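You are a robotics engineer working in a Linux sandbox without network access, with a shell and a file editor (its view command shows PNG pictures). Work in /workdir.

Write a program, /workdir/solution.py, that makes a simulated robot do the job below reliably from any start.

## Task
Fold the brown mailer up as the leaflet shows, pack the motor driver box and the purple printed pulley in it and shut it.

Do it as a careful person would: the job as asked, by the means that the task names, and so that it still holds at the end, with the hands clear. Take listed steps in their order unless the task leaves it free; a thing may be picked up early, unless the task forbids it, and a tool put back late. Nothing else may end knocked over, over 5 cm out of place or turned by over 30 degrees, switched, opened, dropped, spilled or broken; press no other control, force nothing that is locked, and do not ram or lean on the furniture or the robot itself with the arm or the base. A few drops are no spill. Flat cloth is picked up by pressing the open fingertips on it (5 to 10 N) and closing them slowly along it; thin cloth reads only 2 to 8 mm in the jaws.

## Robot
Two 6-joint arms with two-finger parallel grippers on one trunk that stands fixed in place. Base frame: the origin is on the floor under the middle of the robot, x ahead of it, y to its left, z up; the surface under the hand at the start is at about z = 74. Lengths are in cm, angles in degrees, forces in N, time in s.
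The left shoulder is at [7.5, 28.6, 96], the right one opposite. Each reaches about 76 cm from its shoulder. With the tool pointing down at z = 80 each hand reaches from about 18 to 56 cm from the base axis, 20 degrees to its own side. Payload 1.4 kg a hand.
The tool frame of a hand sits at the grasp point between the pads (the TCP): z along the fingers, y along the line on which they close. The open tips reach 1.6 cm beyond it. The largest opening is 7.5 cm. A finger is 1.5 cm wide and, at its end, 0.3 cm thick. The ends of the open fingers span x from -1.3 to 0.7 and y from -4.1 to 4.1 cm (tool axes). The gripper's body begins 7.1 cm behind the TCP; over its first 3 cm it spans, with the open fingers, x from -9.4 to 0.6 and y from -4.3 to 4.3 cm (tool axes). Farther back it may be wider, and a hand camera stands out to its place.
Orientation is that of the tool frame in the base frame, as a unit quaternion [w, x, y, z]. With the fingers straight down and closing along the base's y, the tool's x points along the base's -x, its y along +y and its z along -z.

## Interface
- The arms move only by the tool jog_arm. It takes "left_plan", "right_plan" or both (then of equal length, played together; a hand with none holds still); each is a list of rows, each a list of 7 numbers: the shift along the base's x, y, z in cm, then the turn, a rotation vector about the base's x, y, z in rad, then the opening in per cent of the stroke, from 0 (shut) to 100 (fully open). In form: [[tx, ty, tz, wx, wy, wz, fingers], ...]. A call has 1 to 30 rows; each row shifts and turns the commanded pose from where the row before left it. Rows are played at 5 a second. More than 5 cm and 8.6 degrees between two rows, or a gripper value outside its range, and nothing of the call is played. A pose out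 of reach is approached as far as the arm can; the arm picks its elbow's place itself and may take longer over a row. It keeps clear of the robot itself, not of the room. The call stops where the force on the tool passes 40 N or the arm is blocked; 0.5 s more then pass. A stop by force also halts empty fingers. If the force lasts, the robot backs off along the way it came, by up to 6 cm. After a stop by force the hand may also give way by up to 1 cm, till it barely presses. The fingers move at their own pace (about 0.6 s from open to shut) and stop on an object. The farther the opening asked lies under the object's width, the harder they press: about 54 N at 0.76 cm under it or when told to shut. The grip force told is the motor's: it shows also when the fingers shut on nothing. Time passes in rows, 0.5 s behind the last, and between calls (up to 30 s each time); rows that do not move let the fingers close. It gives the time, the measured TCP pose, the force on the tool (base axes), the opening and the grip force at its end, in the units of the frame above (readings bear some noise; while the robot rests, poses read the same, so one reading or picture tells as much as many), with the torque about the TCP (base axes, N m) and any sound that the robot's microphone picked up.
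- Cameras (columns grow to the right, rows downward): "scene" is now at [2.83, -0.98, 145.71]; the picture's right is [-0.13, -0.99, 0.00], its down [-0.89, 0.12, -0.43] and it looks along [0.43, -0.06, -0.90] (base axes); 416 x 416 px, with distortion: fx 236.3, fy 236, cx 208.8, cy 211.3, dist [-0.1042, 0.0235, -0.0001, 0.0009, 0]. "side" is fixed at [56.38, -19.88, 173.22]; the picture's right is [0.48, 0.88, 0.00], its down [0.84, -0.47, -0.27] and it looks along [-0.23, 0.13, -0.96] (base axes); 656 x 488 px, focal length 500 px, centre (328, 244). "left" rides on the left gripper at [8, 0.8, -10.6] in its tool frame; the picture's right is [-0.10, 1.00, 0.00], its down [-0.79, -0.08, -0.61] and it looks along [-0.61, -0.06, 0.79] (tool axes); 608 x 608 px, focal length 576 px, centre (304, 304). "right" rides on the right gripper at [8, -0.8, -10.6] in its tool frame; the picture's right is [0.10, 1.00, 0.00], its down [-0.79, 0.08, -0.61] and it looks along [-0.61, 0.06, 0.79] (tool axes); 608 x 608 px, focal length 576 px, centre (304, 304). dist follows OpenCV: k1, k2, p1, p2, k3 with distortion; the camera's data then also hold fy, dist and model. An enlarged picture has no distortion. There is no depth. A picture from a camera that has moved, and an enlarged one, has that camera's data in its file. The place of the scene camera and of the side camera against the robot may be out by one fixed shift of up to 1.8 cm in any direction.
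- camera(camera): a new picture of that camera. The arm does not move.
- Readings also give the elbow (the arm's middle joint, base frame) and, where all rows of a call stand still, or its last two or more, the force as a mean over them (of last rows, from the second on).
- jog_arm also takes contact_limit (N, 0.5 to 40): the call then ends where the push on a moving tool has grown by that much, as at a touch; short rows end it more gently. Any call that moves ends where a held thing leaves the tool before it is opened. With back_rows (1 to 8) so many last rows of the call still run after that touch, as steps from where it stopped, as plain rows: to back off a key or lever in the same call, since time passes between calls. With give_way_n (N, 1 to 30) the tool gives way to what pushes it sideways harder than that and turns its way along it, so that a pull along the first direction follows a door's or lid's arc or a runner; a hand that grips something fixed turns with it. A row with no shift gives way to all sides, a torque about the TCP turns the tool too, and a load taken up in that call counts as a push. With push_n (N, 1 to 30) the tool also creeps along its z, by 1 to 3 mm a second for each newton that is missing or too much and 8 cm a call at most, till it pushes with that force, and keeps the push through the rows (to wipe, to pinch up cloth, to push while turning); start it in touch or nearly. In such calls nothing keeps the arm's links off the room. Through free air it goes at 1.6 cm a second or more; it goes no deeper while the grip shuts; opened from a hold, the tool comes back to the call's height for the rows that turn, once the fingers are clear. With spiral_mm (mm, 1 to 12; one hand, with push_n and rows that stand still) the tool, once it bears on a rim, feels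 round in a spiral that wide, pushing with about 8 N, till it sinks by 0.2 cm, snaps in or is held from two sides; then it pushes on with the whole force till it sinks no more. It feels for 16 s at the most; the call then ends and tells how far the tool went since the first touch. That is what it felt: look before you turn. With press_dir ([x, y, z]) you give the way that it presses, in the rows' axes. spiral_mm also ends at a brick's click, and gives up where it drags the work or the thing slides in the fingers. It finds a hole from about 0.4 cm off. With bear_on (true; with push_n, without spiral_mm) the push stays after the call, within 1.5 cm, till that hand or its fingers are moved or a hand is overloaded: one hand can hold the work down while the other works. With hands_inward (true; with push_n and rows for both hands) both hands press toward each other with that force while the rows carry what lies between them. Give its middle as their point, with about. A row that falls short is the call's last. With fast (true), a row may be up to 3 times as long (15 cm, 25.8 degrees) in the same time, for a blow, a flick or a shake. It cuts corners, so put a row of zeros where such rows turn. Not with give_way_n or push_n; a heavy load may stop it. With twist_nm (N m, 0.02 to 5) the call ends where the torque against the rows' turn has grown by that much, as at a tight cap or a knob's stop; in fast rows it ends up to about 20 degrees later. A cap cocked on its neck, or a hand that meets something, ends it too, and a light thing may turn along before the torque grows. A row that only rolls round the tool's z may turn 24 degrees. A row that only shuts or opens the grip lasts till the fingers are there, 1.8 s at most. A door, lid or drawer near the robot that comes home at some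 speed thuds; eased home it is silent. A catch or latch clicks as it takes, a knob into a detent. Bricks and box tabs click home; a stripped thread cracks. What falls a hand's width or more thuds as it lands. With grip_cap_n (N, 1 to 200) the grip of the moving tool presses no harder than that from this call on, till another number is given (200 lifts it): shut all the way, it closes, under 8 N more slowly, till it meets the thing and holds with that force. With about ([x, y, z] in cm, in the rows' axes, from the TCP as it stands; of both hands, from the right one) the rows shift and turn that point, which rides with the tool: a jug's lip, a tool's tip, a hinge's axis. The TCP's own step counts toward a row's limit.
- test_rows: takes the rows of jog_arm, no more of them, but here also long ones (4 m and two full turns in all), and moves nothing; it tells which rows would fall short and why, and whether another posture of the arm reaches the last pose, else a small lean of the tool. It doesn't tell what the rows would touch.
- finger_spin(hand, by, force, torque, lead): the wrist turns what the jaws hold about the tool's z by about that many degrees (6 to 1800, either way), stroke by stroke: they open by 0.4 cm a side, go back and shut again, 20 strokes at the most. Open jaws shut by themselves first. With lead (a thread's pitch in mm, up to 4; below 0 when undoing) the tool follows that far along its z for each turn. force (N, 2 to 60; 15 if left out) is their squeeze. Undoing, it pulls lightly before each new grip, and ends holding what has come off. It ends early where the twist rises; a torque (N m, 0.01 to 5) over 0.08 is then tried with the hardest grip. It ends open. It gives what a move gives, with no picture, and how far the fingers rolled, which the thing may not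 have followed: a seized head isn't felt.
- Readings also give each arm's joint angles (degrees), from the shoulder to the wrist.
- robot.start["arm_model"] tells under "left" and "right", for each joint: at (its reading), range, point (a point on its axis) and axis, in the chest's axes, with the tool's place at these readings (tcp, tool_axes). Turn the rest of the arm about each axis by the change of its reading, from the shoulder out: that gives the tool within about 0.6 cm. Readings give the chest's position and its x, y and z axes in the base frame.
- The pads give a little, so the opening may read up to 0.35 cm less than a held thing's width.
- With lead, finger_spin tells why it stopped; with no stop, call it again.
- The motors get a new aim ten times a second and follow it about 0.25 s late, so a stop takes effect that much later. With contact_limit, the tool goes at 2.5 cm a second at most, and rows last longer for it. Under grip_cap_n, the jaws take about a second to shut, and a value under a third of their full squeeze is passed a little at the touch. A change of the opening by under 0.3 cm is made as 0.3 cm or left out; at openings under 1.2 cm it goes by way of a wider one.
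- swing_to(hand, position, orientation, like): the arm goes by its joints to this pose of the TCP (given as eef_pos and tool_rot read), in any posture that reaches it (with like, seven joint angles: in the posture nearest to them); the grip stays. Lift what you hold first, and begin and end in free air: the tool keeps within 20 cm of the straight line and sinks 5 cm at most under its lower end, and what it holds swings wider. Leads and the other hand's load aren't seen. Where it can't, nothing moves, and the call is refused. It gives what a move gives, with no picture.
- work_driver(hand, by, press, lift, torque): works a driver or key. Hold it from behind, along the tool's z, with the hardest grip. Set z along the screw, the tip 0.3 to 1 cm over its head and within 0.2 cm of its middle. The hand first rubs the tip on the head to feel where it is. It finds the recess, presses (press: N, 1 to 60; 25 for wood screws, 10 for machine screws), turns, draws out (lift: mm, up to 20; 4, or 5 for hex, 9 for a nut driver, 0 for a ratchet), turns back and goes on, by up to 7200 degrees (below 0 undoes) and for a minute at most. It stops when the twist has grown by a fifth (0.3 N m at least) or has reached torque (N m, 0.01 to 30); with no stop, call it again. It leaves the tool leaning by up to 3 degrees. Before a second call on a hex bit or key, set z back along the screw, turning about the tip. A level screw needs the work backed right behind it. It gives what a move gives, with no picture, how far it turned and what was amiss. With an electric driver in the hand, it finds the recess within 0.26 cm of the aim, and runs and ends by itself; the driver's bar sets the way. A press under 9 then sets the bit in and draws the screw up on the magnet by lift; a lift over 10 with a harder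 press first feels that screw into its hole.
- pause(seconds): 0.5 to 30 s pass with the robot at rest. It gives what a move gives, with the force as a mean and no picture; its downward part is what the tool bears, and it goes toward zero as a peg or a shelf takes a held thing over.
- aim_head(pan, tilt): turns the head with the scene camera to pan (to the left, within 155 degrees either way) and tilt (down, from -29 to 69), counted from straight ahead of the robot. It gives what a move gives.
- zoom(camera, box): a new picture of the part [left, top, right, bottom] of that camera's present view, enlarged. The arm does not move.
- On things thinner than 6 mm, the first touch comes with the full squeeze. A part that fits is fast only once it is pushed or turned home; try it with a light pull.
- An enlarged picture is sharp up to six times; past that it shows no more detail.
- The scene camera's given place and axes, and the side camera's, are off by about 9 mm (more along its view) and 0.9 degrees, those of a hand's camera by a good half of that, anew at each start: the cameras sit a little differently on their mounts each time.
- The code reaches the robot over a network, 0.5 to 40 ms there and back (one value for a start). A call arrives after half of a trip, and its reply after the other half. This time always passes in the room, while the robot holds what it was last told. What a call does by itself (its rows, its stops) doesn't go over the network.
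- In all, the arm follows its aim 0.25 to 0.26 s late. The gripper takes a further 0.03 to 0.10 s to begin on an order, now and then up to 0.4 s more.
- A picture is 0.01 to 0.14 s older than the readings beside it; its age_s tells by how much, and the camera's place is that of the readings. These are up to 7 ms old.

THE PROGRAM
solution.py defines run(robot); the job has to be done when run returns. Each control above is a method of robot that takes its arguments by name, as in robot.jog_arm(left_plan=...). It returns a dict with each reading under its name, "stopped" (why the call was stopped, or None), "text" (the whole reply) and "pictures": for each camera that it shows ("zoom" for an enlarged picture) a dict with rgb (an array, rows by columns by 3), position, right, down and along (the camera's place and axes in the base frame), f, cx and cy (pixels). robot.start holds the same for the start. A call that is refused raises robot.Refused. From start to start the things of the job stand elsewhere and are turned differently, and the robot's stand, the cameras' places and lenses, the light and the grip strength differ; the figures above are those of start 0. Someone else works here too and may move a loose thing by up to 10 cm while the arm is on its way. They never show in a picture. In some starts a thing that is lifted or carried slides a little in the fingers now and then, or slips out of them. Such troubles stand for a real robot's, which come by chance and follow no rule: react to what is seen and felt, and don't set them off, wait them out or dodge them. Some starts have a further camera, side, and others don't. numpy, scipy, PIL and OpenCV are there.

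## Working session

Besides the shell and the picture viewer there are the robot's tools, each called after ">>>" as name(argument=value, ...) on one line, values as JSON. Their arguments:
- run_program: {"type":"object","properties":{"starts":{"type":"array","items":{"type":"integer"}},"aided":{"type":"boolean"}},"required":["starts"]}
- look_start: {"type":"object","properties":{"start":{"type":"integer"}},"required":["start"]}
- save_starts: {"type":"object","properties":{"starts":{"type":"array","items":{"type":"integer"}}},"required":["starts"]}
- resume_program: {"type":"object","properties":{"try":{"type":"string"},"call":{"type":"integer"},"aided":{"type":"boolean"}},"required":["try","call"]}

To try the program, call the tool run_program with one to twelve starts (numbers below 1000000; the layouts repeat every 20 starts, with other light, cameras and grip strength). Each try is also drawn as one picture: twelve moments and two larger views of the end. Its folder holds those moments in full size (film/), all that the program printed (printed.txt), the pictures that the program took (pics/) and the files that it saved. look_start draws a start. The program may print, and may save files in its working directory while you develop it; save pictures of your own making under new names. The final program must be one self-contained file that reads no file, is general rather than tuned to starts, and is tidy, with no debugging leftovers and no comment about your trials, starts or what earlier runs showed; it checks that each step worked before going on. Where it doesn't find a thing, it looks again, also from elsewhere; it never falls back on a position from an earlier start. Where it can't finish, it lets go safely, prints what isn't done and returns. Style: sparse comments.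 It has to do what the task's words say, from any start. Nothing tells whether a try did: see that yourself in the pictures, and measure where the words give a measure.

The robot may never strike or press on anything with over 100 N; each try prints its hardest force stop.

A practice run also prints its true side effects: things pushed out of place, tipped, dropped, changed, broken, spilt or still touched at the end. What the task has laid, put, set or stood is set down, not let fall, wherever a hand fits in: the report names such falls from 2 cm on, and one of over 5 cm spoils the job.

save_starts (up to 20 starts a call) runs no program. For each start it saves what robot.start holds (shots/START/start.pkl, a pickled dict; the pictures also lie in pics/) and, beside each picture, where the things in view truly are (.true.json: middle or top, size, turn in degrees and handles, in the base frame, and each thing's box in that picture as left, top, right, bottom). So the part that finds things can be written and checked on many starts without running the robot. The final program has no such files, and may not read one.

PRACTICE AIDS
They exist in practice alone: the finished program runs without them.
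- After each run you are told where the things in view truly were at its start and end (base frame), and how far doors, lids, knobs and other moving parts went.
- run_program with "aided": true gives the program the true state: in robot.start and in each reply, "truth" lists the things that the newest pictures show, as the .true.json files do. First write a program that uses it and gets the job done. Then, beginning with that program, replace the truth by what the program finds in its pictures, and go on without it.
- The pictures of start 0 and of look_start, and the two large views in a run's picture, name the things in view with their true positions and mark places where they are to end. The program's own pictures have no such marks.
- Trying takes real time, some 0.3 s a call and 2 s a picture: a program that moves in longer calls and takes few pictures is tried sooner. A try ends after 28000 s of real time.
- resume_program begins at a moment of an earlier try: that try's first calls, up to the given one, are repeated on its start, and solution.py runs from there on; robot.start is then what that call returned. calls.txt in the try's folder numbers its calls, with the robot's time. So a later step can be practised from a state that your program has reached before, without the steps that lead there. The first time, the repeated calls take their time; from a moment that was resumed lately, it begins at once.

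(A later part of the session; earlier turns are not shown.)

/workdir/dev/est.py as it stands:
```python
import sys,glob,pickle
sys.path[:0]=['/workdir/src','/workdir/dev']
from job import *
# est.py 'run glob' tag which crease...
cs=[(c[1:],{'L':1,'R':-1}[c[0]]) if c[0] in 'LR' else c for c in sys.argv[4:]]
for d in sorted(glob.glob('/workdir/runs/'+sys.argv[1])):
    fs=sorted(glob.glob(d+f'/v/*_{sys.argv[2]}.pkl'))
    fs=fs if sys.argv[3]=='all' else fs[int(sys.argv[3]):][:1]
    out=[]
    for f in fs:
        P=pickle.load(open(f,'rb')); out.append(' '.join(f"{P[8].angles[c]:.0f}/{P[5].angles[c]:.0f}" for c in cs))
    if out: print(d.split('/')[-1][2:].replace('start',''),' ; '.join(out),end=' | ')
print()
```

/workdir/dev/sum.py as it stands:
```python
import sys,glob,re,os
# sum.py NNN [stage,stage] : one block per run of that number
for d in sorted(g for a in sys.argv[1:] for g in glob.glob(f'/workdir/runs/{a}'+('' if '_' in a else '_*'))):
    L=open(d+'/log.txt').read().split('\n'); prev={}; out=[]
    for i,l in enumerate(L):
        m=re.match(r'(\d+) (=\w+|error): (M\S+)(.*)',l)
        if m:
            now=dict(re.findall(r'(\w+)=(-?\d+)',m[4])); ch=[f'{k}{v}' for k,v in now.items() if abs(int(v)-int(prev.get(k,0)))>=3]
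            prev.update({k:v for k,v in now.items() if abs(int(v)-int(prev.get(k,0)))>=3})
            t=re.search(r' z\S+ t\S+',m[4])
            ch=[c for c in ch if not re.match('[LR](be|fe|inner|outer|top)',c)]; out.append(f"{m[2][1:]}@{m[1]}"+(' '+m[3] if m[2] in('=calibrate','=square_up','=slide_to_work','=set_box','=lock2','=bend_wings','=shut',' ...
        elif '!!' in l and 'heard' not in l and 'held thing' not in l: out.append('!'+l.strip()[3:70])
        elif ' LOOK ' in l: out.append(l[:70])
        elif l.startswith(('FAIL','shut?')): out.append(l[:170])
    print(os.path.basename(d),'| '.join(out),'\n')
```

>>> run_program(starts=[6,7,10,11,24,32,38,21], aided=true)

```text
start 6: the program ran to its end; ended at 477 s after 345 calls; force stops 0; side effects: post box front is still touched; picture: runs/088_start6/film.png
truly, at the start (base frame, cm): brown mailer middle [28.8, 10.2, 74.1], turned -84.0 degrees; motor driver box middle [44.9, 31.9, 74.9], turned -161.0 degrees; brown mailer inside top [29.2, 10.2, 74.3], turned -84.0 degrees; purple printed pulley middle [45.0, -22.1, 74.8], turned 141.0 degrees; brown mailer left back ear middle [35.7, 22.4, 74.1], turned to 0.0 degrees (shut 90.0, open 0.0); brown mailer left inner wall middle [26.7, 28.9, 74.1], turned to 0.0 degrees (shut 90.0, open 0.0); brown mailer left wall top middle [27.0, 25.7, 74.1], turned to 0.0 degrees (shut 90.0, open 0.0); brown mailer left outer wall middle [27.4, 22.4, 74.1], turned to -0.0 degrees (shut 90.0, open 0.0); brown mailer right outer wall middle [30.1, -2.0, 74.1], turned to -0.0 degrees (shut 90.0, open 0.0); brown mailer left lid wing middle [44.1, 22.3, 74.1], turned to 0.0 degrees (shut 90.0, open 0.0); brown mailer right wall top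 middle [30.5, -5.3, 74.1], turned to 0.0 degrees (shut 90.0, open 0.0); brown mailer right front ear middle [21.9, -2.0, 74.1], turned to -0.0 degrees (shut 90.0, open 0.0); brown mailer right inner wall middle [30.9, -8.5, 74.1], turned to 0.0 degrees (shut 90.0, open 0.0); brown mailer right back ear middle [38.2, -0.2, 74.1], turned to 0.0 degrees (shut 90.0, open 0.0); brown mailer front wall middle [20.5, 9.3, 74.1], turned to 0.0 degrees (shut 90.0, open 0.0); brown mailer left front ear middle [19.3, 20.6, 74.1], turned to -0.0 degrees (shut 90.0, open 0.0)
truly, at the end (base frame, cm): brown mailer middle [33.8, 0.7, 74.2], turned -89.0 degrees; motor driver box middle [34.2, 4.4, 75.2], turned -179.0 degrees; brown mailer inside top [34.2, 0.7, 74.3], turned -89.0 degrees; purple printed pulley middle [34.1, -2.5, 75.2], turned 124.0 degrees; brown mailer left front ear middle [30.6, 9.6, 77.0], turned to 89.5 degrees (shut 90.0, open 0.0); brown mailer front wall middle [28.4, 0.5, 77.1], turned to 90.0 degrees (shut 90.0, open 0.0); brown mailer left inner wall middle [33.6, 9.3, 77.3], turned to 98.8 degrees (shut 90.0, open 0.0); brown mailer left wall top middle [33.6, 9.7, 80.1], turned to 80.4 degrees (shut 90.0, open 0.0); brown mailer left outer wall middle [33.6, 10.0, 77.1], turned to 89.6 degrees (shut 90.0, open 0.0); brown mailer right lid wing middle [37.6, -7.8, 85.4], turned to 79.6 degrees (shut 90.0, open 0.0); brown mailer left back ear middle [36.7, 9.7, 77.0], turned to 89.5 degrees (shut 90.0, open 0.0); brown mailer right wall top middle [34.0, -8.4, 80.1], turned to 79.7 degrees (shut 90.0, open 0.0); brown mailer right outer wall middle [34.1, -8.7, 77.1], turned to 89.6 degrees (shut 90.0, open 0.0); brown mailer right inner wall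 middle [34.0, -8.0, 77.3], turned to 99.5 degrees (shut 90.0, open 0.0); brown mailer back wall middle [39.3, 0.8, 77.1], turned to 89.2 degrees (shut 90.0, open 0.0); brown mailer right front ear middle [31.0, -8.4, 77.0], turned to 89.5 degrees (shut 90.0, open 0.0)
truly, parts that move: brown mailer left back ear turns from 90 (shut) to 0 (open) degrees: 0 at the start, -51.1 to 158.4 on the way, 89.5 at the end; brown mailer left inner wall turns from 90 (shut) to 0 (open) degrees: 0 at the start, 0 to 108.2 on the way, 98.8 at the end; brown mailer left wall top turns from 90 (shut) to 0 (open) degrees: 0 at the start, 0 to 99.6 on the way, 80.4 at the end; brown mailer left outer wall turns from 90 (shut) to 0 (open) degrees: -0 at the start, -0.6 to 90.4 on the way, 89.6 at the end; brown mailer right outer wall turns from 90 (shut) to 0 (open) degrees: -0 at the start, -0 to 90.4 on the way, 89.6 at the end; brown mailer left lid wing turns from 90 (shut) to 0 (open) degrees: 0 at the start, -18.7 to 48.5 on the way, 1.2 at the end; brown mailer right wall top turns from 90 (shut) to 0 (open) degrees: 0 at the start, -0.2 to 99.5 on the way, 79.7 at the end; brown mailer right front ear turns from 90 (shut) to 0 (open) degrees: -0 at the start, -0 to 163.5 on the way, 89.5 at the end

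start 7: the program ran to its end; ended at 548 s after 384 calls; force stops 0; side effects: post box front is still touched; picture: runs/088_start7/film.png
truly, at the start (base frame, cm): brown mailer middle [36.4, 7.1, 74.1], turned -90.0 degrees; motor driver box middle [51.8, 38.2, 74.9], turned -108.0 degrees; brown mailer inside top [36.8, 7.1, 74.3], turned -90.0 degrees; purple printed pulley middle [47.6, -22.8, 74.8], turned -163.0 degrees; teal t-shirt middle [61.9, -42.0, 77.5], its own corners (two of the hem, then the upper outer ends) [[53.8, -41.6, 74.2], [61.4, -39.7, 74.1], [63.5, -51.9, 74.1], [55.8, -34.7, 74.3]], the middle of its top edge [71.1, -47.3, 74.2], 17% lying open; napkin middle [59.6, 53.8, 76.2], its own corners [[49.9, 55.8, 75.0], [54.1, 45.5, 74.1], [56.6, 46.9, 74.1], [70.3, 63.3, 74.1]], 23% lying open; brown mailer left inner wall middle [36.4, 25.9, 74.1], turned to 0.0 degrees (shut 90.0, open 0.0); brown mailer left wall top middle [36.4, 22.7, 74.1], turned to 0.0 degrees (shut 90.0, open 0.0); brown mailer right inner wall middle [36.4, -11.7, 74.1], turned to 0.0 degrees (shut 90.0, open 0.0); brown mailer left outer wall middle [36.4, 19.4, 74.1], turned to -0.0 degrees (shut 90.0, open 0.0); brown mailer right wall top middle [36.4, -8.5, 74.1], turned to 0.0 degrees (shut 90.0, open 0.0); brown mailer left front ear middle [28.2, 18.5, 74.1], turned to -0.0 degrees (shut 90.0, open 0.0)
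truly, at the end (base frame, cm): brown mailer middle [35.2, 0.9, 74.2], turned -89.0 degrees; motor driver box middle [36.0, 4.3, 75.2], turned -180.0 degrees; brown mailer inside top [35.6, 0.9, 74.3], turned -89.0 degrees; purple printed pulley middle [35.3, -2.6, 75.2], turned -179.0 degrees; brown mailer left front ear middle [32.0, 9.8, 77.0], turned to 89.5 degrees (shut 90.0, open 0.0); brown mailer front wall middle [29.8, 0.7, 77.1], turned to 90.0 degrees (shut 90.0, open 0.0); brown mailer left inner wall middle [35.0, 9.5, 77.3], turned to 100.8 degrees (shut 90.0, open 0.0); brown mailer left wall top middle [35.0, 9.9, 80.1], turned to 78.4 degrees (shut 90.0, open 0.0); brown mailer right lid wing middle [39.0, -7.7, 85.4], turned to 79.2 degrees (shut 90.0, open 0.0); brown mailer left outer wall middle [35.0, 10.2, 77.1], turned to 89.6 degrees (shut 90.0, open 0.0); brown mailer left back ear middle [38.0, 9.9, 77.0], turned to 89.5 degrees (shut 90.0, open 0.0); brown mailer right wall top middle [35.4, -8.2, 80.1], turned to 80.7 degrees (shut 90.0, open 0.0); brown mailer right back ear middle [38.5, -8.1, 77.0], turned to 89.5 degrees (shut 90.0, open 0.0); brown mailer right outer wall middle [35.4, -8.5, 77.1], turned to 89.6 degrees (shut 90.0, open 0.0); brown mailer right inner wall middle [35.4, -7.8, 77.3], turned to 98.6 degrees (shut 90.0, open 0.0); brown mailer back wall middle [40.6, 1.0, 77.1], turned to 89.1 degrees (shut 90.0, open 0.0)
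truly, parts that move: brown mailer left inner wall turns from 90 (shut) to 0 (open) degrees: 0 at the start, 0 to 113.1 on the way, 100.8 at the end; brown mailer left wall top turns from 90 (shut) to 0 (open) degrees: 0 at the start, 0 to 99.4 on the way, 78.4 at the end; brown mailer right inner wall turns from 90 (shut) to 0 (open) degrees: 0 at the start, 0 to 112.5 on the way, 98.6 at the end; brown mailer left outer wall turns from 90 (shut) to 0 (open) degrees: -0 at the start, -0.3 to 90.4 on the way, 89.6 at the end; brown mailer right wall top turns from 90 (shut) to 0 (open) degrees: 0 at the start, -0.2 to 99.6 on the way, 80.7 at the end; brown mailer left front ear turns from 90 (shut) to 0 (open) degrees: -0 at the start, -0 to 162.7 on the way, 89.5 at the end; brown mailer left back ear turns from 90 (shut) to 0 (open) degrees: 0 at the start, -53.7 to 153.7 on the way, 89.5 at the end; brown mailer front wall turns from 90 (shut) to 0 (open) degrees: 0 at the start, 0 to 90.1 on the way, 90 at the end

start 10: the program ran to its end; ended at 524 s after 363 calls; force stops 0; side effects: post box front is still touched; picture: runs/088_start10/film.png
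truly, at the start (base frame, cm): brown mailer middle [23.6, -8.5, 74.1], turned -93.0 degrees; motor driver box middle [36.0, 23.1, 74.9], turned -75.0 degrees; brown mailer inside top [24.0, -8.5, 74.3], turned -93.0 degrees; purple printed pulley middle [39.0, -37.5, 74.8], turned -175.0 degrees; brown mailer left outer wall middle [24.1, 3.8, 74.1], turned to -0.0 degrees (shut 90.0, open 0.0); brown mailer left wall top middle [24.3, 7.1, 74.1], turned to 0.0 degrees (shut 90.0, open 0.0); brown mailer left back ear middle [32.3, 2.5, 74.1], turned to 0.0 degrees (shut 90.0, open 0.0); brown mailer right back ear middle [31.3, -20.2, 74.1], turned to 0.0 degrees (shut 90.0, open 0.0); brown mailer left inner wall middle [24.4, 10.3, 74.1], turned to 0.0 degrees (shut 90.0, open 0.0); brown mailer right lid wing middle [39.7, -19.6, 74.1], turned to 0.0 degrees (shut 90.0, open 0.0); brown mailer right inner wall middle [22.7, -27.2, 74.1], turned to 0.0 degrees (shut 90.0, open 0.0); brown mailer right wall top middle [22.9, -24.0, 74.1], turned to 0.0 degrees (shut 90.0, open 0.0); brown mailer left front ear middle [15.9, 3.3, 74.1], turned to -0.0 degrees (shut 90.0, open 0.0); brown mailer right outer wall middle [23.0, -20.7, 74.1], turned to -0.0 degrees (shut 90.0, open 0.0); brown mailer left lid wing middle [40.6, 1.1, 74.1], turned to 0.0 degrees (shut 90.0, open 0.0); brown mailer back wall middle [31.9, -8.8, 74.1], turned to -0.0 degrees (shut 90.0, open 0.0)
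truly, at the end (base frame, cm): brown mailer middle [35.2, -0.8, 74.1], turned -92.0 degrees; motor driver box middle [35.8, 2.6, 75.2], turned -1.0 degrees; brown mailer inside top [35.6, -0.8, 74.3], turned -92.0 degrees; purple printed pulley middle [35.3, -4.2, 75.1], turned -162.0 degrees; brown mailer right front ear middle [31.9, -9.8, 77.0], turned to 89.5 degrees (shut 90.0, open 0.0); brown mailer front wall middle [29.8, -0.7, 77.1], turned to 89.9 degrees (shut 90.0, open 0.0); brown mailer right inner wall middle [34.9, -9.5, 77.3], turned to 99.1 degrees (shut 90.0, open 0.0); brown mailer right wall top middle [34.9, -9.9, 80.1], turned to 80.1 degrees (shut 90.0, open 0.0); brown mailer right outer wall middle [34.9, -10.2, 77.1], turned to 89.6 degrees (shut 90.0, open 0.0); brown mailer left lid wing middle [38.9, 7.6, 85.4], turned to 81.1 degrees (shut 90.0, open 0.0); brown mailer right back ear middle [38.0, -9.9, 77.0], turned to 89.5 degrees (shut 90.0, open 0.0); brown mailer left wall top middle [35.4, 8.2, 80.1], turned to 80.6 degrees (shut 90.0, open 0.0); brown mailer left back ear middle [38.5, 8.1, 77.0], turned to 89.5 degrees (shut 90.0, open 0.0); brown mailer left outer wall middle [35.5, 8.5, 77.1], turned to 89.6 degrees (shut 90.0, open 0.0); brown mailer back wall middle [40.6, -1.0, 77.1], turned to 89.1 degrees (shut 90.0, open 0.0); brown mailer left inner wall middle [35.4, 7.8, 77.3], turned to 98.7 degrees (shut 90.0, open 0.0)
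truly, parts that move: brown mailer left outer wall turns from 90 (shut) to 0 (open) degrees: -0 at the start, -0 to 90.4 on the way, 89.6 at the end; brown mailer left wall top turns from 90 (shut) to 0 (open) degrees: 0 at the start, -0.2 to 99.6 on the way, 80.6 at the end; brown mailer left back ear turns from 90 (shut) to 0 (open) degrees: 0 at the start, -47.9 to 158.5 on the way, 89.5 at the end; brown mailer right back ear turns from 90 (shut) to 0 (open) degrees: 0 at the start, -47.9 to 156.6 on the way, 89.5 at the end; brown mailer left inner wall turns from 90 (shut) to 0 (open) degrees: 0 at the start, 0 to 111.3 on the way, 98.7 at the end; brown mailer right lid wing turns from 90 (shut) to 0 (open) degrees: 0 at the start, -18.7 to 48 on the way, 0.5 at the end; brown mailer right inner wall turns from 90 (shut) to 0 (open) degrees: 0 at the start, 0 to 110.9 on the way, 99.1 at the end; brown mailer right wall top turns from 90 (shut) to 0 (open) degrees: 0 at the start, 0 to 99.3 on the way, 80.1 at the end

start 11: the program ran to its end; ended at 542 s after 379 calls; force stops 0; side effects: post box front is still touched; picture: runs/088_start11/film.png
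truly, at the start (base frame, cm): brown mailer middle [36.9, -3.9, 74.1], turned -88.0 degrees; motor driver box middle [46.5, 21.1, 74.9], turned -7.0 degrees; brown mailer inside top [37.3, -3.9, 74.3], turned -88.0 degrees; purple printed pulley middle [51.3, -31.1, 74.8], turned 153.0 degrees; teal t-shirt middle [61.9, -52.0, 77.5], its own corners (two of the hem, then the upper outer ends) [[53.8, -51.6, 74.2], [61.4, -49.7, 74.1], [63.5, -61.9, 74.1], [55.8, -44.7, 74.3]], the middle of its top edge [71.1, -57.3, 74.2], 17% lying open; brown mailer left inner wall middle [36.4, 14.9, 74.1], turned to 0.0 degrees (shut 90.0, open 0.0); napkin middle [59.6, 43.8, 76.2], its own corners [[49.9, 45.8, 75.0], [54.1, 35.5, 74.1], [56.6, 36.9, 74.1], [70.3, 53.3, 74.1]], 23% lying open; brown mailer right inner wall middle [37.5, -22.7, 74.1], turned to 0.0 degrees (shut 90.0, open 0.0); brown mailer left wall top middle [36.5, 11.7, 74.1], turned to 0.0 degrees (shut 90.0, open 0.0); brown mailer right wall top middle [37.4, -19.5, 74.1], turned to 0.0 degrees (shut 90.0, open 0.0); brown mailer left outer wall middle [36.6, 8.4, 74.1], turned to -0.0 degrees (shut 90.0, open 0.0); brown mailer left front ear middle [28.4, 7.2, 74.1], turned to -0.0 degrees (shut 90.0, open 0.0); brown mailer right outer wall middle [37.3, -16.2, 74.1], turned to -0.0 degrees (shut 90.0, open 0.0); brown mailer right front ear middle [29.1, -15.5, 74.1], turned to -0.0 degrees (shut 90.0, open 0.0)
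truly, at the end (base frame, cm): brown mailer middle [35.2, -0.2, 74.1], turned -90.0 degrees; motor driver box middle [36.0, 3.4, 75.2], turned -1.0 degrees; brown mailer inside top [35.6, -0.2, 74.3], turned -90.0 degrees; purple printed pulley middle [35.5, -3.5, 75.1], turned 151.0 degrees; brown mailer right front ear middle [32.2, -9.2, 77.0], turned to 89.5 degrees (shut 90.0, open 0.0); brown mailer front wall middle [29.8, -0.2, 77.1], turned to 89.9 degrees (shut 90.0, open 0.0); brown mailer right inner wall middle [35.2, -8.9, 77.3], turned to 99.4 degrees (shut 90.0, open 0.0); brown mailer right wall top middle [35.2, -9.2, 80.1], turned to 79.8 degrees (shut 90.0, open 0.0); brown mailer right outer wall middle [35.2, -9.6, 77.1], turned to 89.6 degrees (shut 90.0, open 0.0); brown mailer left lid wing middle [38.6, 8.4, 85.4], turned to 79.3 degrees (shut 90.0, open 0.0); brown mailer right back ear middle [38.3, -9.2, 77.0], turned to 89.5 degrees (shut 90.0, open 0.0); brown mailer left wall top middle [35.2, 8.8, 80.1], turned to 80.4 degrees (shut 90.0, open 0.0); brown mailer left back ear middle [38.2, 8.8, 77.0], turned to 89.5 degrees (shut 90.0, open 0.0); brown mailer left outer wall middle [35.2, 9.1, 77.1], turned to 89.6 degrees (shut 90.0, open 0.0); brown mailer back wall middle [40.6, -0.2, 77.1], turned to 89.5 degrees (shut 90.0, open 0.0); brown mailer left inner wall middle [35.2, 8.4, 77.3], turned to 98.8 degrees (shut 90.0, open 0.0)
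truly, parts that move: brown mailer left inner wall turns from 90 (shut) to 0 (open) degrees: 0 at the start, 0 to 111.2 on the way, 98.8 at the end; brown mailer right inner wall turns from 90 (shut) to 0 (open) degrees: 0 at the start, 0 to 119.3 on the way, 99.4 at the end; brown mailer left wall top turns from 90 (shut) to 0 (open) degrees: 0 at the start, -0.2 to 99.4 on the way, 80.4 at the end; brown mailer right wall top turns from 90 (shut) to 0 (open) degrees: 0 at the start, 0 to 99 on the way, 79.8 at the end; brown mailer left outer wall turns from 90 (shut) to 0 (open) degrees: -0 at the start, -0 to 90.4 on the way, 89.6 at the end; brown mailer left front ear turns from 90 (shut) to 0 (open) degrees: -0 at the start, -0 to 166.3 on the way, 89.5 at the end; brown mailer right outer wall turns from 90 (shut) to 0 (open) degrees: -0 at the start, -0.4 to 90.4 on the way, 89.6 at the end; brown mailer right front ear turns from 90 (shut) to 0 (open) degrees: -0 at the start, -0 to 162.8 on the way, 89.5 at the end

start 24: the program ran to its end; ended at 496 s after 351 calls; force stops 0; side effects: post box front is still touched; picture: runs/088_start24/film.png
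truly, at the start (base frame, cm): brown mailer middle [24.8, 11.4, 74.1], turned -95.0 degrees; motor driver box middle [37.4, 36.1, 74.9], turned 121.0 degrees; brown mailer inside top [25.2, 11.4, 74.3], turned -95.0 degrees; purple printed pulley middle [40.3, -22.5, 74.8], turned 138.0 degrees; brown mailer right wall top middle [23.4, -4.1, 74.1], turned to 0.0 degrees (shut 90.0, open 0.0); brown mailer left back ear middle [34.0, 22.0, 74.1], turned to 0.0 degrees (shut 90.0, open 0.0); brown mailer right outer wall middle [23.7, -0.9, 74.1], turned to -0.0 degrees (shut 90.0, open 0.0); brown mailer right inner wall middle [23.1, -7.3, 74.1], turned to 0.0 degrees (shut 90.0, open 0.0); brown mailer left outer wall middle [25.9, 23.7, 74.1], turned to -0.0 degrees (shut 90.0, open 0.0); brown mailer left wall top middle [26.2, 26.9, 74.1], turned to 0.0 degrees (shut 90.0, open 0.0); brown mailer right back ear middle [31.9, -0.7, 74.1], turned to 0.0 degrees (shut 90.0, open 0.0); brown mailer left inner wall middle [26.5, 30.1, 74.1], turned to 0.0 degrees (shut 90.0, open 0.0); brown mailer left lid wing middle [42.2, 20.2, 74.1], turned to 0.0 degrees (shut 90.0, open 0.0); brown mailer right front ear middle [15.6, 0.8, 74.1], turned to -0.0 degrees (shut 90.0, open 0.0); brown mailer left front ear middle [17.6, 23.5, 74.1], turned to -0.0 degrees (shut 90.0, open 0.0); brown mailer back wall middle [33.1, 10.6, 74.1], turned to -0.0 degrees (shut 90.0, open 0.0)
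truly, at the end (base frame, cm): brown mailer middle [34.0, 0.0, 74.1], turned -90.0 degrees; motor driver box middle [35.0, 3.7, 75.2], turned -179.0 degrees; purple printed pulley middle [34.2, -3.4, 75.1], turned 123.0 degrees; brown mailer left front ear middle [31.0, 9.0, 76.9], turned to 89.5 degrees (shut 90.0, open 0.0); brown mailer front wall middle [28.6, 0.0, 77.1], turned to 90.3 degrees (shut 90.0, open 0.0); brown mailer left inner wall middle [34.0, 8.6, 77.3], turned to 98.9 degrees (shut 90.0, open 0.0); brown mailer left wall top middle [34.0, 9.0, 80.1], turned to 80.3 degrees (shut 90.0, open 0.0); brown mailer left outer wall middle [34.0, 9.3, 77.1], turned to 89.6 degrees (shut 90.0, open 0.0); brown mailer right lid wing middle [37.2, -8.6, 85.3], turned to 81.6 degrees (shut 90.0, open 0.0); brown mailer left back ear middle [37.1, 9.0, 77.0], turned to 89.5 degrees (shut 90.0, open 0.0); brown mailer right wall top middle [34.0, -9.1, 80.1], turned to 80.4 degrees (shut 90.0, open 0.0); brown mailer right back ear middle [37.0, -9.1, 77.0], turned to 89.5 degrees (shut 90.0, open 0.0); brown mailer right outer wall middle [34.0, -9.4, 77.1], turned to 89.6 degrees (shut 90.0, open 0.0); brown mailer right inner wall middle [34.0, -8.7, 77.3], turned to 98.8 degrees (shut 90.0, open 0.0); brown mailer back wall middle [39.4, -0.1, 77.1], turned to 89.1 degrees (shut 90.0, open 0.0); brown mailer right front ear middle [30.9, -9.1, 76.9], turned to 89.5 degrees (shut 90.0, open 0.0)
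truly, parts that move: brown mailer right wall top turns from 90 (shut) to 0 (open) degrees: 0 at the start, -0.2 to 99.5 on the way, 80.4 at the end; brown mailer left back ear turns from 90 (shut) to 0 (open) degrees: 0 at the start, -50.6 to 158 on the way, 89.5 at the end; brown mailer right outer wall turns from 90 (shut) to 0 (open) degrees: -0 at the start, -0 to 90.5 on the way, 89.6 at the end; brown mailer right inner wall turns from 90 (shut) to 0 (open) degrees: 0 at the start, 0 to 100.2 on the way, 98.8 at the end; brown mailer left outer wall turns from 90 (shut) to 0 (open) degrees: -0 at the start, -0.8 to 90.4 on the way, 89.6 at the end; brown mailer left wall top turns from 90 (shut) to 0 (open) degrees: 0 at the start, 0 to 99.5 on the way, 80.3 at the end; brown mailer right back ear turns from 90 (shut) to 0 (open) degrees: 0 at the start, -50.6 to 156.2 on the way, 89.5 at the end; brown mailer left inner wall turns from 90 (shut) to 0 (open) degrees: 0 at the start, 0 to 111.2 on the way, 98.9 at the end

start 32: the program ran to its end; ended at 454 s after 296 calls; force stops 0; side effects: post box front is still touched; post box left side is still touched; post box left roll is still touched; post box left inner is still touched; picture: runs/088_start32/film.png
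truly, at the start (base frame, cm): brown mailer middle [40.8, 1.6, 74.1], turned -110.0 degrees; motor driver box middle [51.8, 31.0, 74.9], turned 36.0 degrees; brown mailer inside top [41.1, 1.5, 74.3], turned -110.0 degrees; purple printed pulley middle [54.3, -26.8, 74.8], turned -155.0 degrees; brown mailer right inner wall middle [34.4, -16.1, 74.1], turned to 0.0 degrees (shut 90.0, open 0.0); napkin middle [64.6, 48.8, 76.2], its own corners [[54.9, 50.8, 75.0], [59.1, 40.5, 74.1], [61.6, 41.9, 74.1], [75.3, 58.3, 74.1]], 23% lying open; brown mailer right wall top middle [35.5, -13.0, 74.1], turned to 0.0 degrees (shut 90.0, open 0.0); brown mailer left inner wall middle [47.1, 19.3, 74.1], turned to 0.0 degrees (shut 90.0, open 0.0); brown mailer right outer wall middle [36.6, -9.9, 74.1], turned to -0.0 degrees (shut 90.0, open 0.0); brown mailer left front ear middle [36.9, 15.1, 74.1], turned to -0.0 degrees (shut 90.0, open 0.0); teal t-shirt middle [66.9, -47.0, 77.5], its own corners (two of the hem, then the upper outer ends) [[58.8, -46.6, 74.2], [66.4, -44.8, 74.1], [68.5, -56.9, 74.1], [60.8, -39.7, 74.3]], the middle of its top edge [76.1, -52.3, 74.2], 17% lying open; brown mailer right back ear middle [44.6, -11.8, 74.1], turned to 0.0 degrees (shut 90.0, open 0.0); brown mailer left wall top middle [46.0, 16.3, 74.1], turned to 0.0 degrees (shut 90.0, open 0.0)
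truly, at the end (base frame, cm): brown mailer middle [37.6, 4.8, 77.3], turned -92.0 degrees; motor driver box middle [51.8, 31.0, 74.9], turned 36.0 degrees; brown mailer inside top [38.0, 4.7, 77.4], turned -92.0 degrees; purple printed pulley middle [54.3, -26.8, 74.8], turned -155.0 degrees; brown mailer left inner wall middle [37.5, 12.1, 85.0], turned to 107.1 degrees (shut 90.0, open 0.0); brown mailer left outer wall middle [37.8, 14.4, 82.1], turned to 68.9 degrees (shut 90.0, open 0.0); brown mailer left back ear middle [41.3, 13.0, 82.4], turned to 84.4 degrees (shut 90.0, open 0.0); brown mailer left front ear middle [34.8, 13.3, 81.6], turned to 88.0 degrees (shut 90.0, open 0.0); brown mailer left wall top middle [37.6, 14.9, 85.3], turned to 4.2 degrees (shut 90.0, open 0.0); brown mailer right front ear middle [31.7, -6.6, 77.4], turned to 1.1 degrees (shut 90.0, open 0.0); brown mailer front wall middle [32.1, 4.5, 79.8], turned to 90.3 degrees (shut 90.0, open 0.0); brown mailer right outer wall middle [37.2, -7.3, 74.9], turned to 2.8 degrees (shut 90.0, open 0.0); brown mailer back wall middle [43.3, 3.9, 80.5], turned to 80.8 degrees (shut 90.0, open 0.0); brown mailer left lid wing middle [45.0, 12.2, 90.5], turned to 21.2 degrees (shut 90.0, open 0.0); brown mailer right wall top middle [37.0, -10.5, 74.5], turned to 5.8 degrees (shut 90.0, open 0.0); brown mailer right back ear middle [43.6, -7.1, 78.0], turned to -18.2 degrees (shut 90.0, open 0.0)
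truly, parts that move: brown mailer right inner wall turns from 90 (shut) to 0 (open) degrees: 0 at the start, 0 to 3 on the way, 0.2 at the end; brown mailer right wall top turns from 90 (shut) to 0 (open) degrees: 0 at the start, -0.3 to 8.1 on the way, 5.8 at the end; brown mailer left inner wall turns from 90 (shut) to 0 (open) degrees: 0 at the start, 0 to 130.1 on the way, 107.1 at the end; brown mailer right outer wall turns from 90 (shut) to 0 (open) degrees: -0 at the start, -0 to 3 on the way, 2.8 at the end; brown mailer left front ear turns from 90 (shut) to 0 (open) degrees: -0 at the start, -0 to 159.8 on the way, 88 at the end; brown mailer right back ear turns from 90 (shut) to 0 (open) degrees: 0 at the start, -52.1 to 0.1 on the way, -18.2 at the end; brown mailer left wall top turns from 90 (shut) to 0 (open) degrees: 0 at the start, -8.7 to 64.2 on the way, 4.2 at the end; brown mailer left outer wall turns from 90 (shut) to 0 (open) degrees: -0 at the start, -0.3 to 91.4 on the way, 68.9 at the end

start 38: the program ran to its end; ended at 676 s after 483 calls; force stops 0; side effects: post box lid is still touched; post box flap is still touched; picture: runs/088_start38/film.png
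truly, at the start (base frame, cm): brown mailer middle [32.0, -2.1, 74.1], turned -119.0 degrees; motor driver box middle [41.3, 27.0, 74.9], turned -141.0 degrees; brown mailer inside top [32.3, -2.3, 74.3], turned -119.0 degrees; purple printed pulley middle [44.2, -35.9, 74.8], turned -170.0 degrees; brown mailer left front ear middle [30.4, 11.8, 74.1], turned to -0.0 degrees (shut 90.0, open 0.0); brown mailer left outer wall middle [38.0, 8.6, 74.1], turned to -0.0 degrees (shut 90.0, open 0.0); brown mailer left wall top middle [39.6, 11.5, 74.1], turned to 0.0 degrees (shut 90.0, open 0.0); brown mailer left inner wall middle [41.2, 14.3, 74.1], turned to 0.0 degrees (shut 90.0, open 0.0); brown mailer front wall middle [24.7, 2.0, 74.1], turned to 0.0 degrees (shut 90.0, open 0.0); brown mailer right back ear middle [33.6, -16.0, 74.1], turned to 0.0 degrees (shut 90.0, open 0.0); brown mailer right outer wall middle [25.9, -12.8, 74.1], turned to -0.0 degrees (shut 90.0, open 0.0); brown mailer right wall top middle [24.3, -15.7, 74.1], turned to 0.0 degrees (shut 90.0, open 0.0); brown mailer right inner wall middle [22.8, -18.5, 74.1], turned to 0.0 degrees (shut 90.0, open 0.0); brown mailer left back ear middle [44.7, 3.8, 74.1], turned to 0.0 degrees (shut 90.0, open 0.0); brown mailer back wall middle [39.3, -6.2, 74.1], turned to -0.0 degrees (shut 90.0, open 0.0); brown mailer right lid wing middle [41.4, -19.3, 74.1], turned to 0.0 degrees (shut 90.0, open 0.0)
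truly, at the end (base frame, cm): brown mailer middle [25.5, -1.1, 74.1], turned -87.0 degrees; motor driver box middle [26.4, 3.3, 75.2], turned -177.0 degrees; brown mailer inside top [25.9, -1.1, 74.3], turned -87.0 degrees; purple printed pulley middle [26.1, -4.3, 75.1], turned -154.0 degrees; brown mailer tuck flap middle [23.1, -1.3, 84.7], turned to 131.0 degrees (shut 90.0, open 0.0); brown mailer back wall middle [30.8, -0.8, 77.1], turned to 91.3 degrees (shut 90.0, open 0.0); brown mailer lid middle [27.0, -1.1, 83.7], turned to 44.6 degrees (shut 90.0, open 0.0); brown mailer left lid wing middle [25.0, 7.1, 82.2], turned to 87.8 degrees (shut 90.0, open 0.0); brown mailer front wall middle [20.1, -1.4, 77.1], turned to 89.5 degrees (shut 90.0, open 0.0); brown mailer right lid wing middle [25.9, -9.4, 82.2], turned to 87.9 degrees (shut 90.0, open 0.0); brown mailer left wall top middle [25.0, 7.9, 80.1], turned to 80.4 degrees (shut 90.0, open 0.0); brown mailer left back ear middle [28.0, 8.0, 76.9], turned to 89.5 degrees (shut 90.0, open 0.0); brown mailer right wall top middle [26.0, -10.1, 80.0], turned to 91.7 degrees (shut 90.0, open 0.0); brown mailer left inner wall middle [25.0, 7.5, 77.3], turned to 98.8 degrees (shut 90.0, open 0.0); brown mailer left front ear middle [22.0, 7.7, 77.0], turned to 89.5 degrees (shut 90.0, open 0.0); brown mailer left outer wall middle [25.0, 8.2, 77.1], turned to 89.6 degrees (shut 90.0, open 0.0)
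truly, parts that move: brown mailer left front ear turns from 90 (shut) to 0 (open) degrees: -0 at the start, -0 to 161.5 on the way, 89.5 at the end; brown mailer left outer wall turns from 90 (shut) to 0 (open) degrees: -0 at the start, -0 to 90.4 on the way, 89.6 at the end; brown mailer left wall top turns from 90 (shut) to 0 (open) degrees: 0 at the start, -0.1 to 99.4 on the way, 80.4 at the end; brown mailer left inner wall turns from 90 (shut) to 0 (open) degrees: 0 at the start, 0 to 109.9 on the way, 98.8 at the end; brown mailer front wall turns from 90 (shut) to 0 (open) degrees: 0 at the start, 0 to 89.9 on the way, 89.5 at the end; brown mailer right back ear turns from 90 (shut) to 0 (open) degrees: 0 at the start, -47.1 to 156.4 on the way, 89.5 at the end; brown mailer right outer wall turns from 90 (shut) to 0 (open) degrees: -0 at the start, -0.5 to 90.4 on the way, 89.5 at the end; brown mailer right wall top turns from 90 (shut) to 0 (open) degrees: 0 at the start, 0 to 99.3 on the way, 91.7 at the end

start 21: the program ran to its end; ended at 760 s after 515 calls; force stops 0; side effects: none; picture: runs/088_start21/film.png
truly, at the start (base frame, cm): brown mailer middle [33.2, 3.5, 74.1], turned -108.0 degrees; motor driver box middle [44.3, 35.8, 74.9], turned -89.0 degrees; brown mailer inside top [33.6, 3.4, 74.3], turned -108.0 degrees; purple printed pulley middle [50.7, -26.0, 74.8], turned -170.0 degrees; brown mailer left outer wall middle [37.0, 15.2, 74.1], turned to -0.0 degrees (shut 90.0, open 0.0); brown mailer left wall top middle [38.0, 18.3, 74.1], turned to 0.0 degrees (shut 90.0, open 0.0); brown mailer right outer wall middle [29.4, -8.2, 74.1], turned to -0.0 degrees (shut 90.0, open 0.0); brown mailer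 right back ear middle [37.5, -9.8, 74.1], turned to 0.0 degrees (shut 90.0, open 0.0); brown mailer right wall top middle [28.4, -11.3, 74.1], turned to 0.0 degrees (shut 90.0, open 0.0); brown mailer left inner wall middle [39.0, 21.4, 74.1], turned to 0.0 degrees (shut 90.0, open 0.0); brown mailer left front ear middle [28.9, 16.8, 74.1], turned to -0.0 degrees (shut 90.0, open 0.0); brown mailer right inner wall middle [27.4, -14.4, 74.1], turned to 0.0 degrees (shut 90.0, open 0.0); brown mailer left back ear middle [44.5, 11.8, 74.1], turned to 0.0 degrees (shut 90.0, open 0.0); brown mailer right front ear middle [21.9, -4.8, 74.1], turned to -0.0 degrees (shut 90.0, open 0.0); brown mailer back wall middle [41.2, 0.9, 74.1], turned to -0.0 degrees (shut 90.0, open 0.0); brown mailer right lid wing middle [45.8, -11.5, 74.1], turned to 0.0 degrees (shut 90.0, open 0.0)
truly, at the end (base frame, cm): brown mailer middle [35.0, 0.2, 74.1], turned -89.0 degrees; motor driver box middle [36.1, 4.1, 75.2], turned -179.0 degrees; brown mailer inside top [35.4, 0.2, 74.3], turned -89.0 degrees; brown mailer right wall top middle [35.2, -8.9, 80.1], turned to 80.4 degrees (shut 90.0, open 0.0); brown mailer left wall top middle [34.8, 9.2, 80.1], turned to 75.8 degrees (shut 90.0, open 0.0); brown mailer right front ear middle [32.1, -8.9, 77.0], turned to 89.5 degrees (shut 90.0, open 0.0); brown mailer right outer wall middle [35.2, -9.2, 77.1], turned to 89.6 degrees (shut 90.0, open 0.0); brown mailer right inner wall middle [35.2, -8.5, 77.3], turned to 98.8 degrees (shut 90.0, open 0.0); brown mailer left front ear middle [31.8, 9.1, 77.0], turned to 89.5 degrees (shut 90.0, open 0.0); brown mailer left outer wall middle [34.8, 9.5, 77.1], turned to 89.7 degrees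 (shut 90.0, open 0.0); brown mailer right lid wing middle [35.3, -7.9, 77.7], turned to 94.0 degrees (shut 90.0, open 0.0); brown mailer right back ear middle [38.2, -8.8, 76.9], turned to 89.5 degrees (shut 90.0, open 0.0); brown mailer left inner wall middle [34.8, 8.8, 77.3], turned to 103.3 degrees (shut 90.0, open 0.0); brown mailer left lid wing middle [34.9, 8.1, 77.7], turned to 96.0 degrees (shut 90.0, open 0.0); brown mailer left back ear middle [37.8, 9.2, 76.9], turned to 89.5 degrees (shut 90.0, open 0.0); teal t-shirt middle [61.9, -42.0, 77.5], its own corners (two of the hem, then the upper outer ends) [[53.8, -41.6, 74.2], [61.4, -39.7, 74.1], [63.5, -51.9, 74.1], [55.8, -34.7, 74.3]], the middle of its top edge [71.1, -47.3, 74.2], 17% lying open
truly, parts that move: brown mailer left outer wall turns from 90 (shut) to 0 (open) degrees: -0 at the start, -0.5 to 90.4 on the way, 89.7 at the end; brown mailer left wall top turns from 90 (shut) to 0 (open) degrees: 0 at the start, 0 to 99.8 on the way, 75.8 at the end; brown mailer right outer wall turns from 90 (shut) to 0 (open) degrees: -0 at the start, -0 to 90.4 on the way, 89.6 at the end; brown mailer right back ear turns from 90 (shut) to 0 (open) degrees: 0 at the start, -50.4 to 155.1 on the way, 89.5 at the end; brown mailer right wall top turns from 90 (shut) to 0 (open) degrees: 0 at the start, -0.2 to 99.5 on the way, 80.4 at the end; brown mailer left inner wall turns from 90 (shut) to 0 (open) degrees: 0 at the start, 0 to 112.2 on the way, 103.3 at the end; brown mailer left front ear turns from 90 (shut) to 0 (open) degrees: -0 at the start, -0 to 160.8 on the way, 89.5 at the end; brown mailer right inner wall turns from 90 (shut) to 0 (open) degrees: 0 at the start, 0 to 112.1 on the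 way, 98.8 at the end
```

```bash
cd /workdir/dev; python3 sum.py 088 | sed -E 's/\| (choose_lane|set_box|ears[12]|raise[12]|change_hands)@[^|]*//g'
```

```text
088_start10 calibrate@49 M23.6,-8.5,-3| square_up@69 M25.5,-7.4,-1| take_wing@92 Rwing48| slide_to_work@102 M34.6,-6.1,-5 back29 Rwing24| raise_back@122 back90| raise_front@140 back83 front88| nudge1@179 back87 lid5| lock1@201| lock2@262 M38.5,-7.6,-1| pack1@292| pack2@316| FAIL bend_wings173 bend_wing81 Failed("the lid's left wing would not stay bent") 

088_start11 calibrate@55 M36.9,-3.9,2| square_up@87 M30.6,-5.2,1| take_wing@109 Rwing46| slide_to_work@119 M34.2,-4.0,-2 back28 Rwing39| raise_back@139 back90| raise_front@157 back84 front89| nudge1@196 back86 lid5| lock1@218| lock2@279 M38.6,-5.3,0| pack1@309 back89| pack2@333| FAIL bend_wings173 bend_wing81 Failed("the lid's left wing would not stay bent") 

088_start21 calibrate@53 M33.2,3.5,-18| square_up@73 M30.8,4.3,-5| take_wing@97 Lwing48| slide_to_work@107 M35.0,3.4,4 back29 Lwing24| raise_back@127 back90| raise_front@145 back84 front88| nudge1@184 back88| lock1@207| lock2@341 M39.3,5.0,2| pack1@371| pack2@395| bend_wings@471 M35.4,0.4,1 Lwing96 Rwing94| shut? 90,85:231+165 65,76:231+143 54,64:231+146 30,60:231+150 21,55:199+150| shut@515 M35.0,0.2,1 back91 lid91 tuck88 

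088_start24 calibrate@51 M24.8,11.4,-5| square_up@71 M25.7,8.0,-2| take_wing@96 Lwing46| slide_to_work@106 M32.7,5.4,-2 back26 Lwing23 lid3| raise_back@126 back91| raise_front@145 back83 front88| nudge1@184 back89| lock1@199| lock2@250 M37.4,7.1,-1| pack1@280| pack2@304| FAIL bend_wings173 bend_wing81 Failed("the lid's right wing would not stay bent") 

088_start32 calibrate@53 M40.8,1.6,-20| square_up@85 M30.8,3.3,-5| take_wing@109 Lwing48| slide_to_work@119 M33.8,1.3,1 back27 Lwing24 lid5| raise_back@139 back92| raise_front@158 back81 front87| nudge1@204 back90 Lwing2 lid8| 277 LOOK lock_side d3.0 y-6 q0.64 Louter30/71 Ltop80/-0 Linner99/116| 296 LOOK lock_side d2.2 y-4 q0.00 wide Lwing0/21 Louter30/69 Ltop80/4| FAIL lock110 lock_side160 look27 look66 Failed('the mailer is not to be seen as it should stand') 

088_start38 calibrate@55 M32.0,-2.1,-29| square_up@87 M29.7,-4.2,-6| take_wing@110 Rwing48| slide_to_work@120 M34.2,-4.0,-1 back28 Rwing24| raise_back@140 back90| raise_front@158 back84 front87| nudge1@197 back88 Rwing2| lock1@212| lock2@262 M38.6,-5.0,-1| pack1@292| pack2@316| bend_wings@392 M35.1,-0.3,-1 Lwing87 Rwing81| shut? 89,83:157+135 72,63:176+113 46,67:153+167 28,54:150+184 17,56:181+188| shut? 88,87:172+154 71,76:183+141 46,69:170+145 30,56:172+176 17,53:186+181| !483 ["left OOR: row 1 (row 1: the arm would meet the robot's body; | FAIL shut185 fold_tuck136 Failed('an arm was stopped: out of reach') 

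088_start6 calibrate@51 M28.8,10.2,6| square_up@71 M28.4,5.9,2| take_wing@95 Lwing48| slide_to_work@105 M33.4,3.4,4 back28 Lwing24| raise_back@125 back90| raise_front@143 back84 front88| nudge1@182 back88 lid4| lock1@194| lock2@245 M37.3,5.2,1| pack1@275| pack2@299| FAIL bend_wings173 bend_wing81 Failed("the lid's right wing would not stay bent") 

088_start7 calibrate@49 M36.4,7.1,0| square_up@69 M31.1,7.5,0| take_wing@93 Lwing47| slide_to_work@103 M33.7,7.1,1 back28 Lwing23| raise_back@123 back91| raise_front@141 back84 front88| nudge1@180 back88 lid5| lock1@195| lock2@273 M38.7,8.0,2| pack1@314| pack2@338| FAIL bend_wings173 bend_wing81 Failed("the lid's right wing would not stay bent") 
```

```bash
cd /workdir/runs; for d in 088_start6 088_start21; do sed -n '/CK pack2/,$p' $d/log.txt | grep -E 'squeez' | sed -E 's/ r[-0-9,]+ F/ F/; s/M\S+ //' | cut -c1-140 | head -14; echo; done; python3 ../dev/est.py '088_*' squeeze_wing all Lwing Rwing
```

```text
314 squeez62: | r 6.1,-15.6,10.9 e-0.3,0.0,-0.1 F-5,3,2 w6.0 
315 squeez63: Rwing=128 | r 3.6,-5.9,10.4 e-0.1,-0.7,-0.6 F-0,-2,1 w3.6 f+/lid*@2 f+/tuck*@5 f+/Rwing*@3 f-/Rwing0.1@0
316 squeez64: Rwing=166 | r 4.6,-4.3,10.6 e0.1,-0.7,-0.3 F-0,-2,-0 w1.3 f+/lid*@1 f+/tuck*@6 f+/Rwing*@3
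317 squeez65: Rwing=147 | r 3.9,-4.3,10.5 e-0.2,-0.1,-0.5 F1,0,-1 w3.0 f+/lid*@3 f+/tuck*@6 f+/Rwing*@5
318 squeez66: Rwing=94 | r 3.6,-6.7,10.6 e-1.0,0.1,-0.4 F-2,1,-1 w6.0 f-/Rwing0.2@2
319 squeez67: Rwing=71 | r 3.8,-8.7,10.6 e-0.8,0.1,-0.4 F3,-0,-2 w6.0 f-/Rwing0.2@1
320 squeez68: | r 4.8,-14.1,10.9 e-0.3,0.0,-0.1 F-3,2,0 w6.0 
321 look squeeze_wing d0.4 y0 q0.90
322 squeez62: | r 6.2,-15.6,10.9 e-0.3,0.0,-0.1 F0,1,0 w6.0 
323 squeez63: Rwing=133 | r 3.7,-5.4,10.7 e-0.1,-0.4,-0.3 F0,-2,0 w3.6 f+/lid*@2 f+/tuck*@5 f+/Rwing*@4 f-/Rwing0.1@0
324 squeez64: Rwing=167 | r 4.7,-4.3,10.7 e0.0,-0.6,-0.2 F-1,-2,1 w1.3 f+/lid*@1 f+/tuck*@6 f+/Rwing*@4
325 squeez65: Rwing=150 | r 4.2,-4.3,10.6 e-0.1,-0.2,-0.3 F0,-0,-0 w3.0 f+/lid0.0@3 f+/tuck0.1@6 f+/Rwing0.1@5 f-/Rwing0.3@0
326 squeez66: Rwing=99 | r 3.8,-6.7,10.7 e-1.0,0.1,-0.3 F-2,1,-0 w6.0 f-/Rwing*@2
327 squeez67: Rwing=76 | r 3.9,-8.7,10.7 e-0.9,0.1,-0.3 F3,1,-1 w6.0 f-/Rwing*@1

410 squeez62: | r 6.7,-15.7,11.0 e-0.2,-0.1,0.0 F1,1,1 w6.0 
411 squeez63: Rwing=128 | r 3.8,-5.8,10.4 e-0.1,-0.6,-0.6 F3,-3,-1 w3.6 f+/lid*@2 f+/tuck*@5 f+/Rwing*@3 f-/Rwing*@0
412 squeez64: Rwing=166 | r 4.7,-4.2,10.7 e0.0,-0.6,-0.3 F-2,-2,0 w1.3 f+/lid*@3 f+/tuck*@6 f+/Rwing*@4 f-/Rwing0.3@0
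413 squeez65: Rwing=149 | r 4.3,-4.3,10.6 e-0.1,-0.1,-0.4 F2,1,-0 w3.0 f+/lid0.1@2 f+/tuck0.1@6 f+/Rwing0.2@5 f-/Rwing0.1@0
414 squeez66: Rwing=101 | r 3.9,-6.6,10.8 e-1.0,0.2,-0.3 F-3,0,-0 w6.0 f-/Rwing*@1
415 squeez67: Rwing=78 | r 4.0,-8.7,10.8 e-0.9,0.1,-0.2 F-4,1,0 w6.0 f-/Rwing*@1
416 squeez68: Rwing=68 | r 5.2,-14.1,11.0 e-0.2,0.0,-0.0 F-6,4,1 w6.0 
417 look squeeze_wing d0.3 y1 q0.88
418 squeez62: | r 6.7,-15.4,10.9 e-0.2,0.2,-0.0 F-7,2,0 w6.0 
419 squeez63: Rwing=133 | r 3.9,-5.3,10.7 e-0.1,-0.3,-0.3 F3,-2,-3 w3.6 f+/lid*@3 f+/tuck*@5 f+/Rwing*@4 f-/Rwing*@0
420 squeez64: Rwing=170 | r 4.8,-4.0,10.8 e0.0,-0.4,-0.2 F1,-2,0 w1.1 f+/lid*@2 f+/tuck0.1@5 f+/Rwing*@4 f-/Rwing0.1@0
421 squeez65: Rwing=151 | r 4.4,-4.2,10.7 e-0.1,-0.1,-0.4 F1,0,-1 w3.0 f-/Rwing*@0
422 squeez66: Rwing=112 | r 4.2,-6.4,10.8 e-0.9,0.2,-0.2 F-1,1,0 w6.0 f-/Rwing*@0
423 squeez67: Rwing=94 | r 4.9,-8.5,11.0 e-0.2,0.1,-0.0 F0,1,0 w6.0 f-/Rwing0.2@0

8_10 71/72 0/0 ; 73/75 0/0 ; 77/78 0/0 ; 79/81 0/0 | 8_11 69/71 0/1 ; 72/74 0/1 ; 75/77 0/1 ; 77/79 0/1 | 8_21 0/1 66/69 ; 0/1 93/94 ; 68/69 93/94 ; 71/73 93/94 ; 92/96 93/94 | 8_24 0/0 66/68 ; 0/0 71/74 ; 0/0 74/78 ; 0/0 79/82 | 8_38 84/87 0/2 ; 84/87 69/71 ; 84/87 74/76 ; 84/87 78/79 ; 84/87 81/81 | 8_6 0/1 67/70 ; 0/1 70/73 ; 0/1 74/78 ; 0/1 77/80 | 8_7 0/1 65/68 ; 0/1 69/72 ; 0/1 74/77 ; 0/1 77/79 | 
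```

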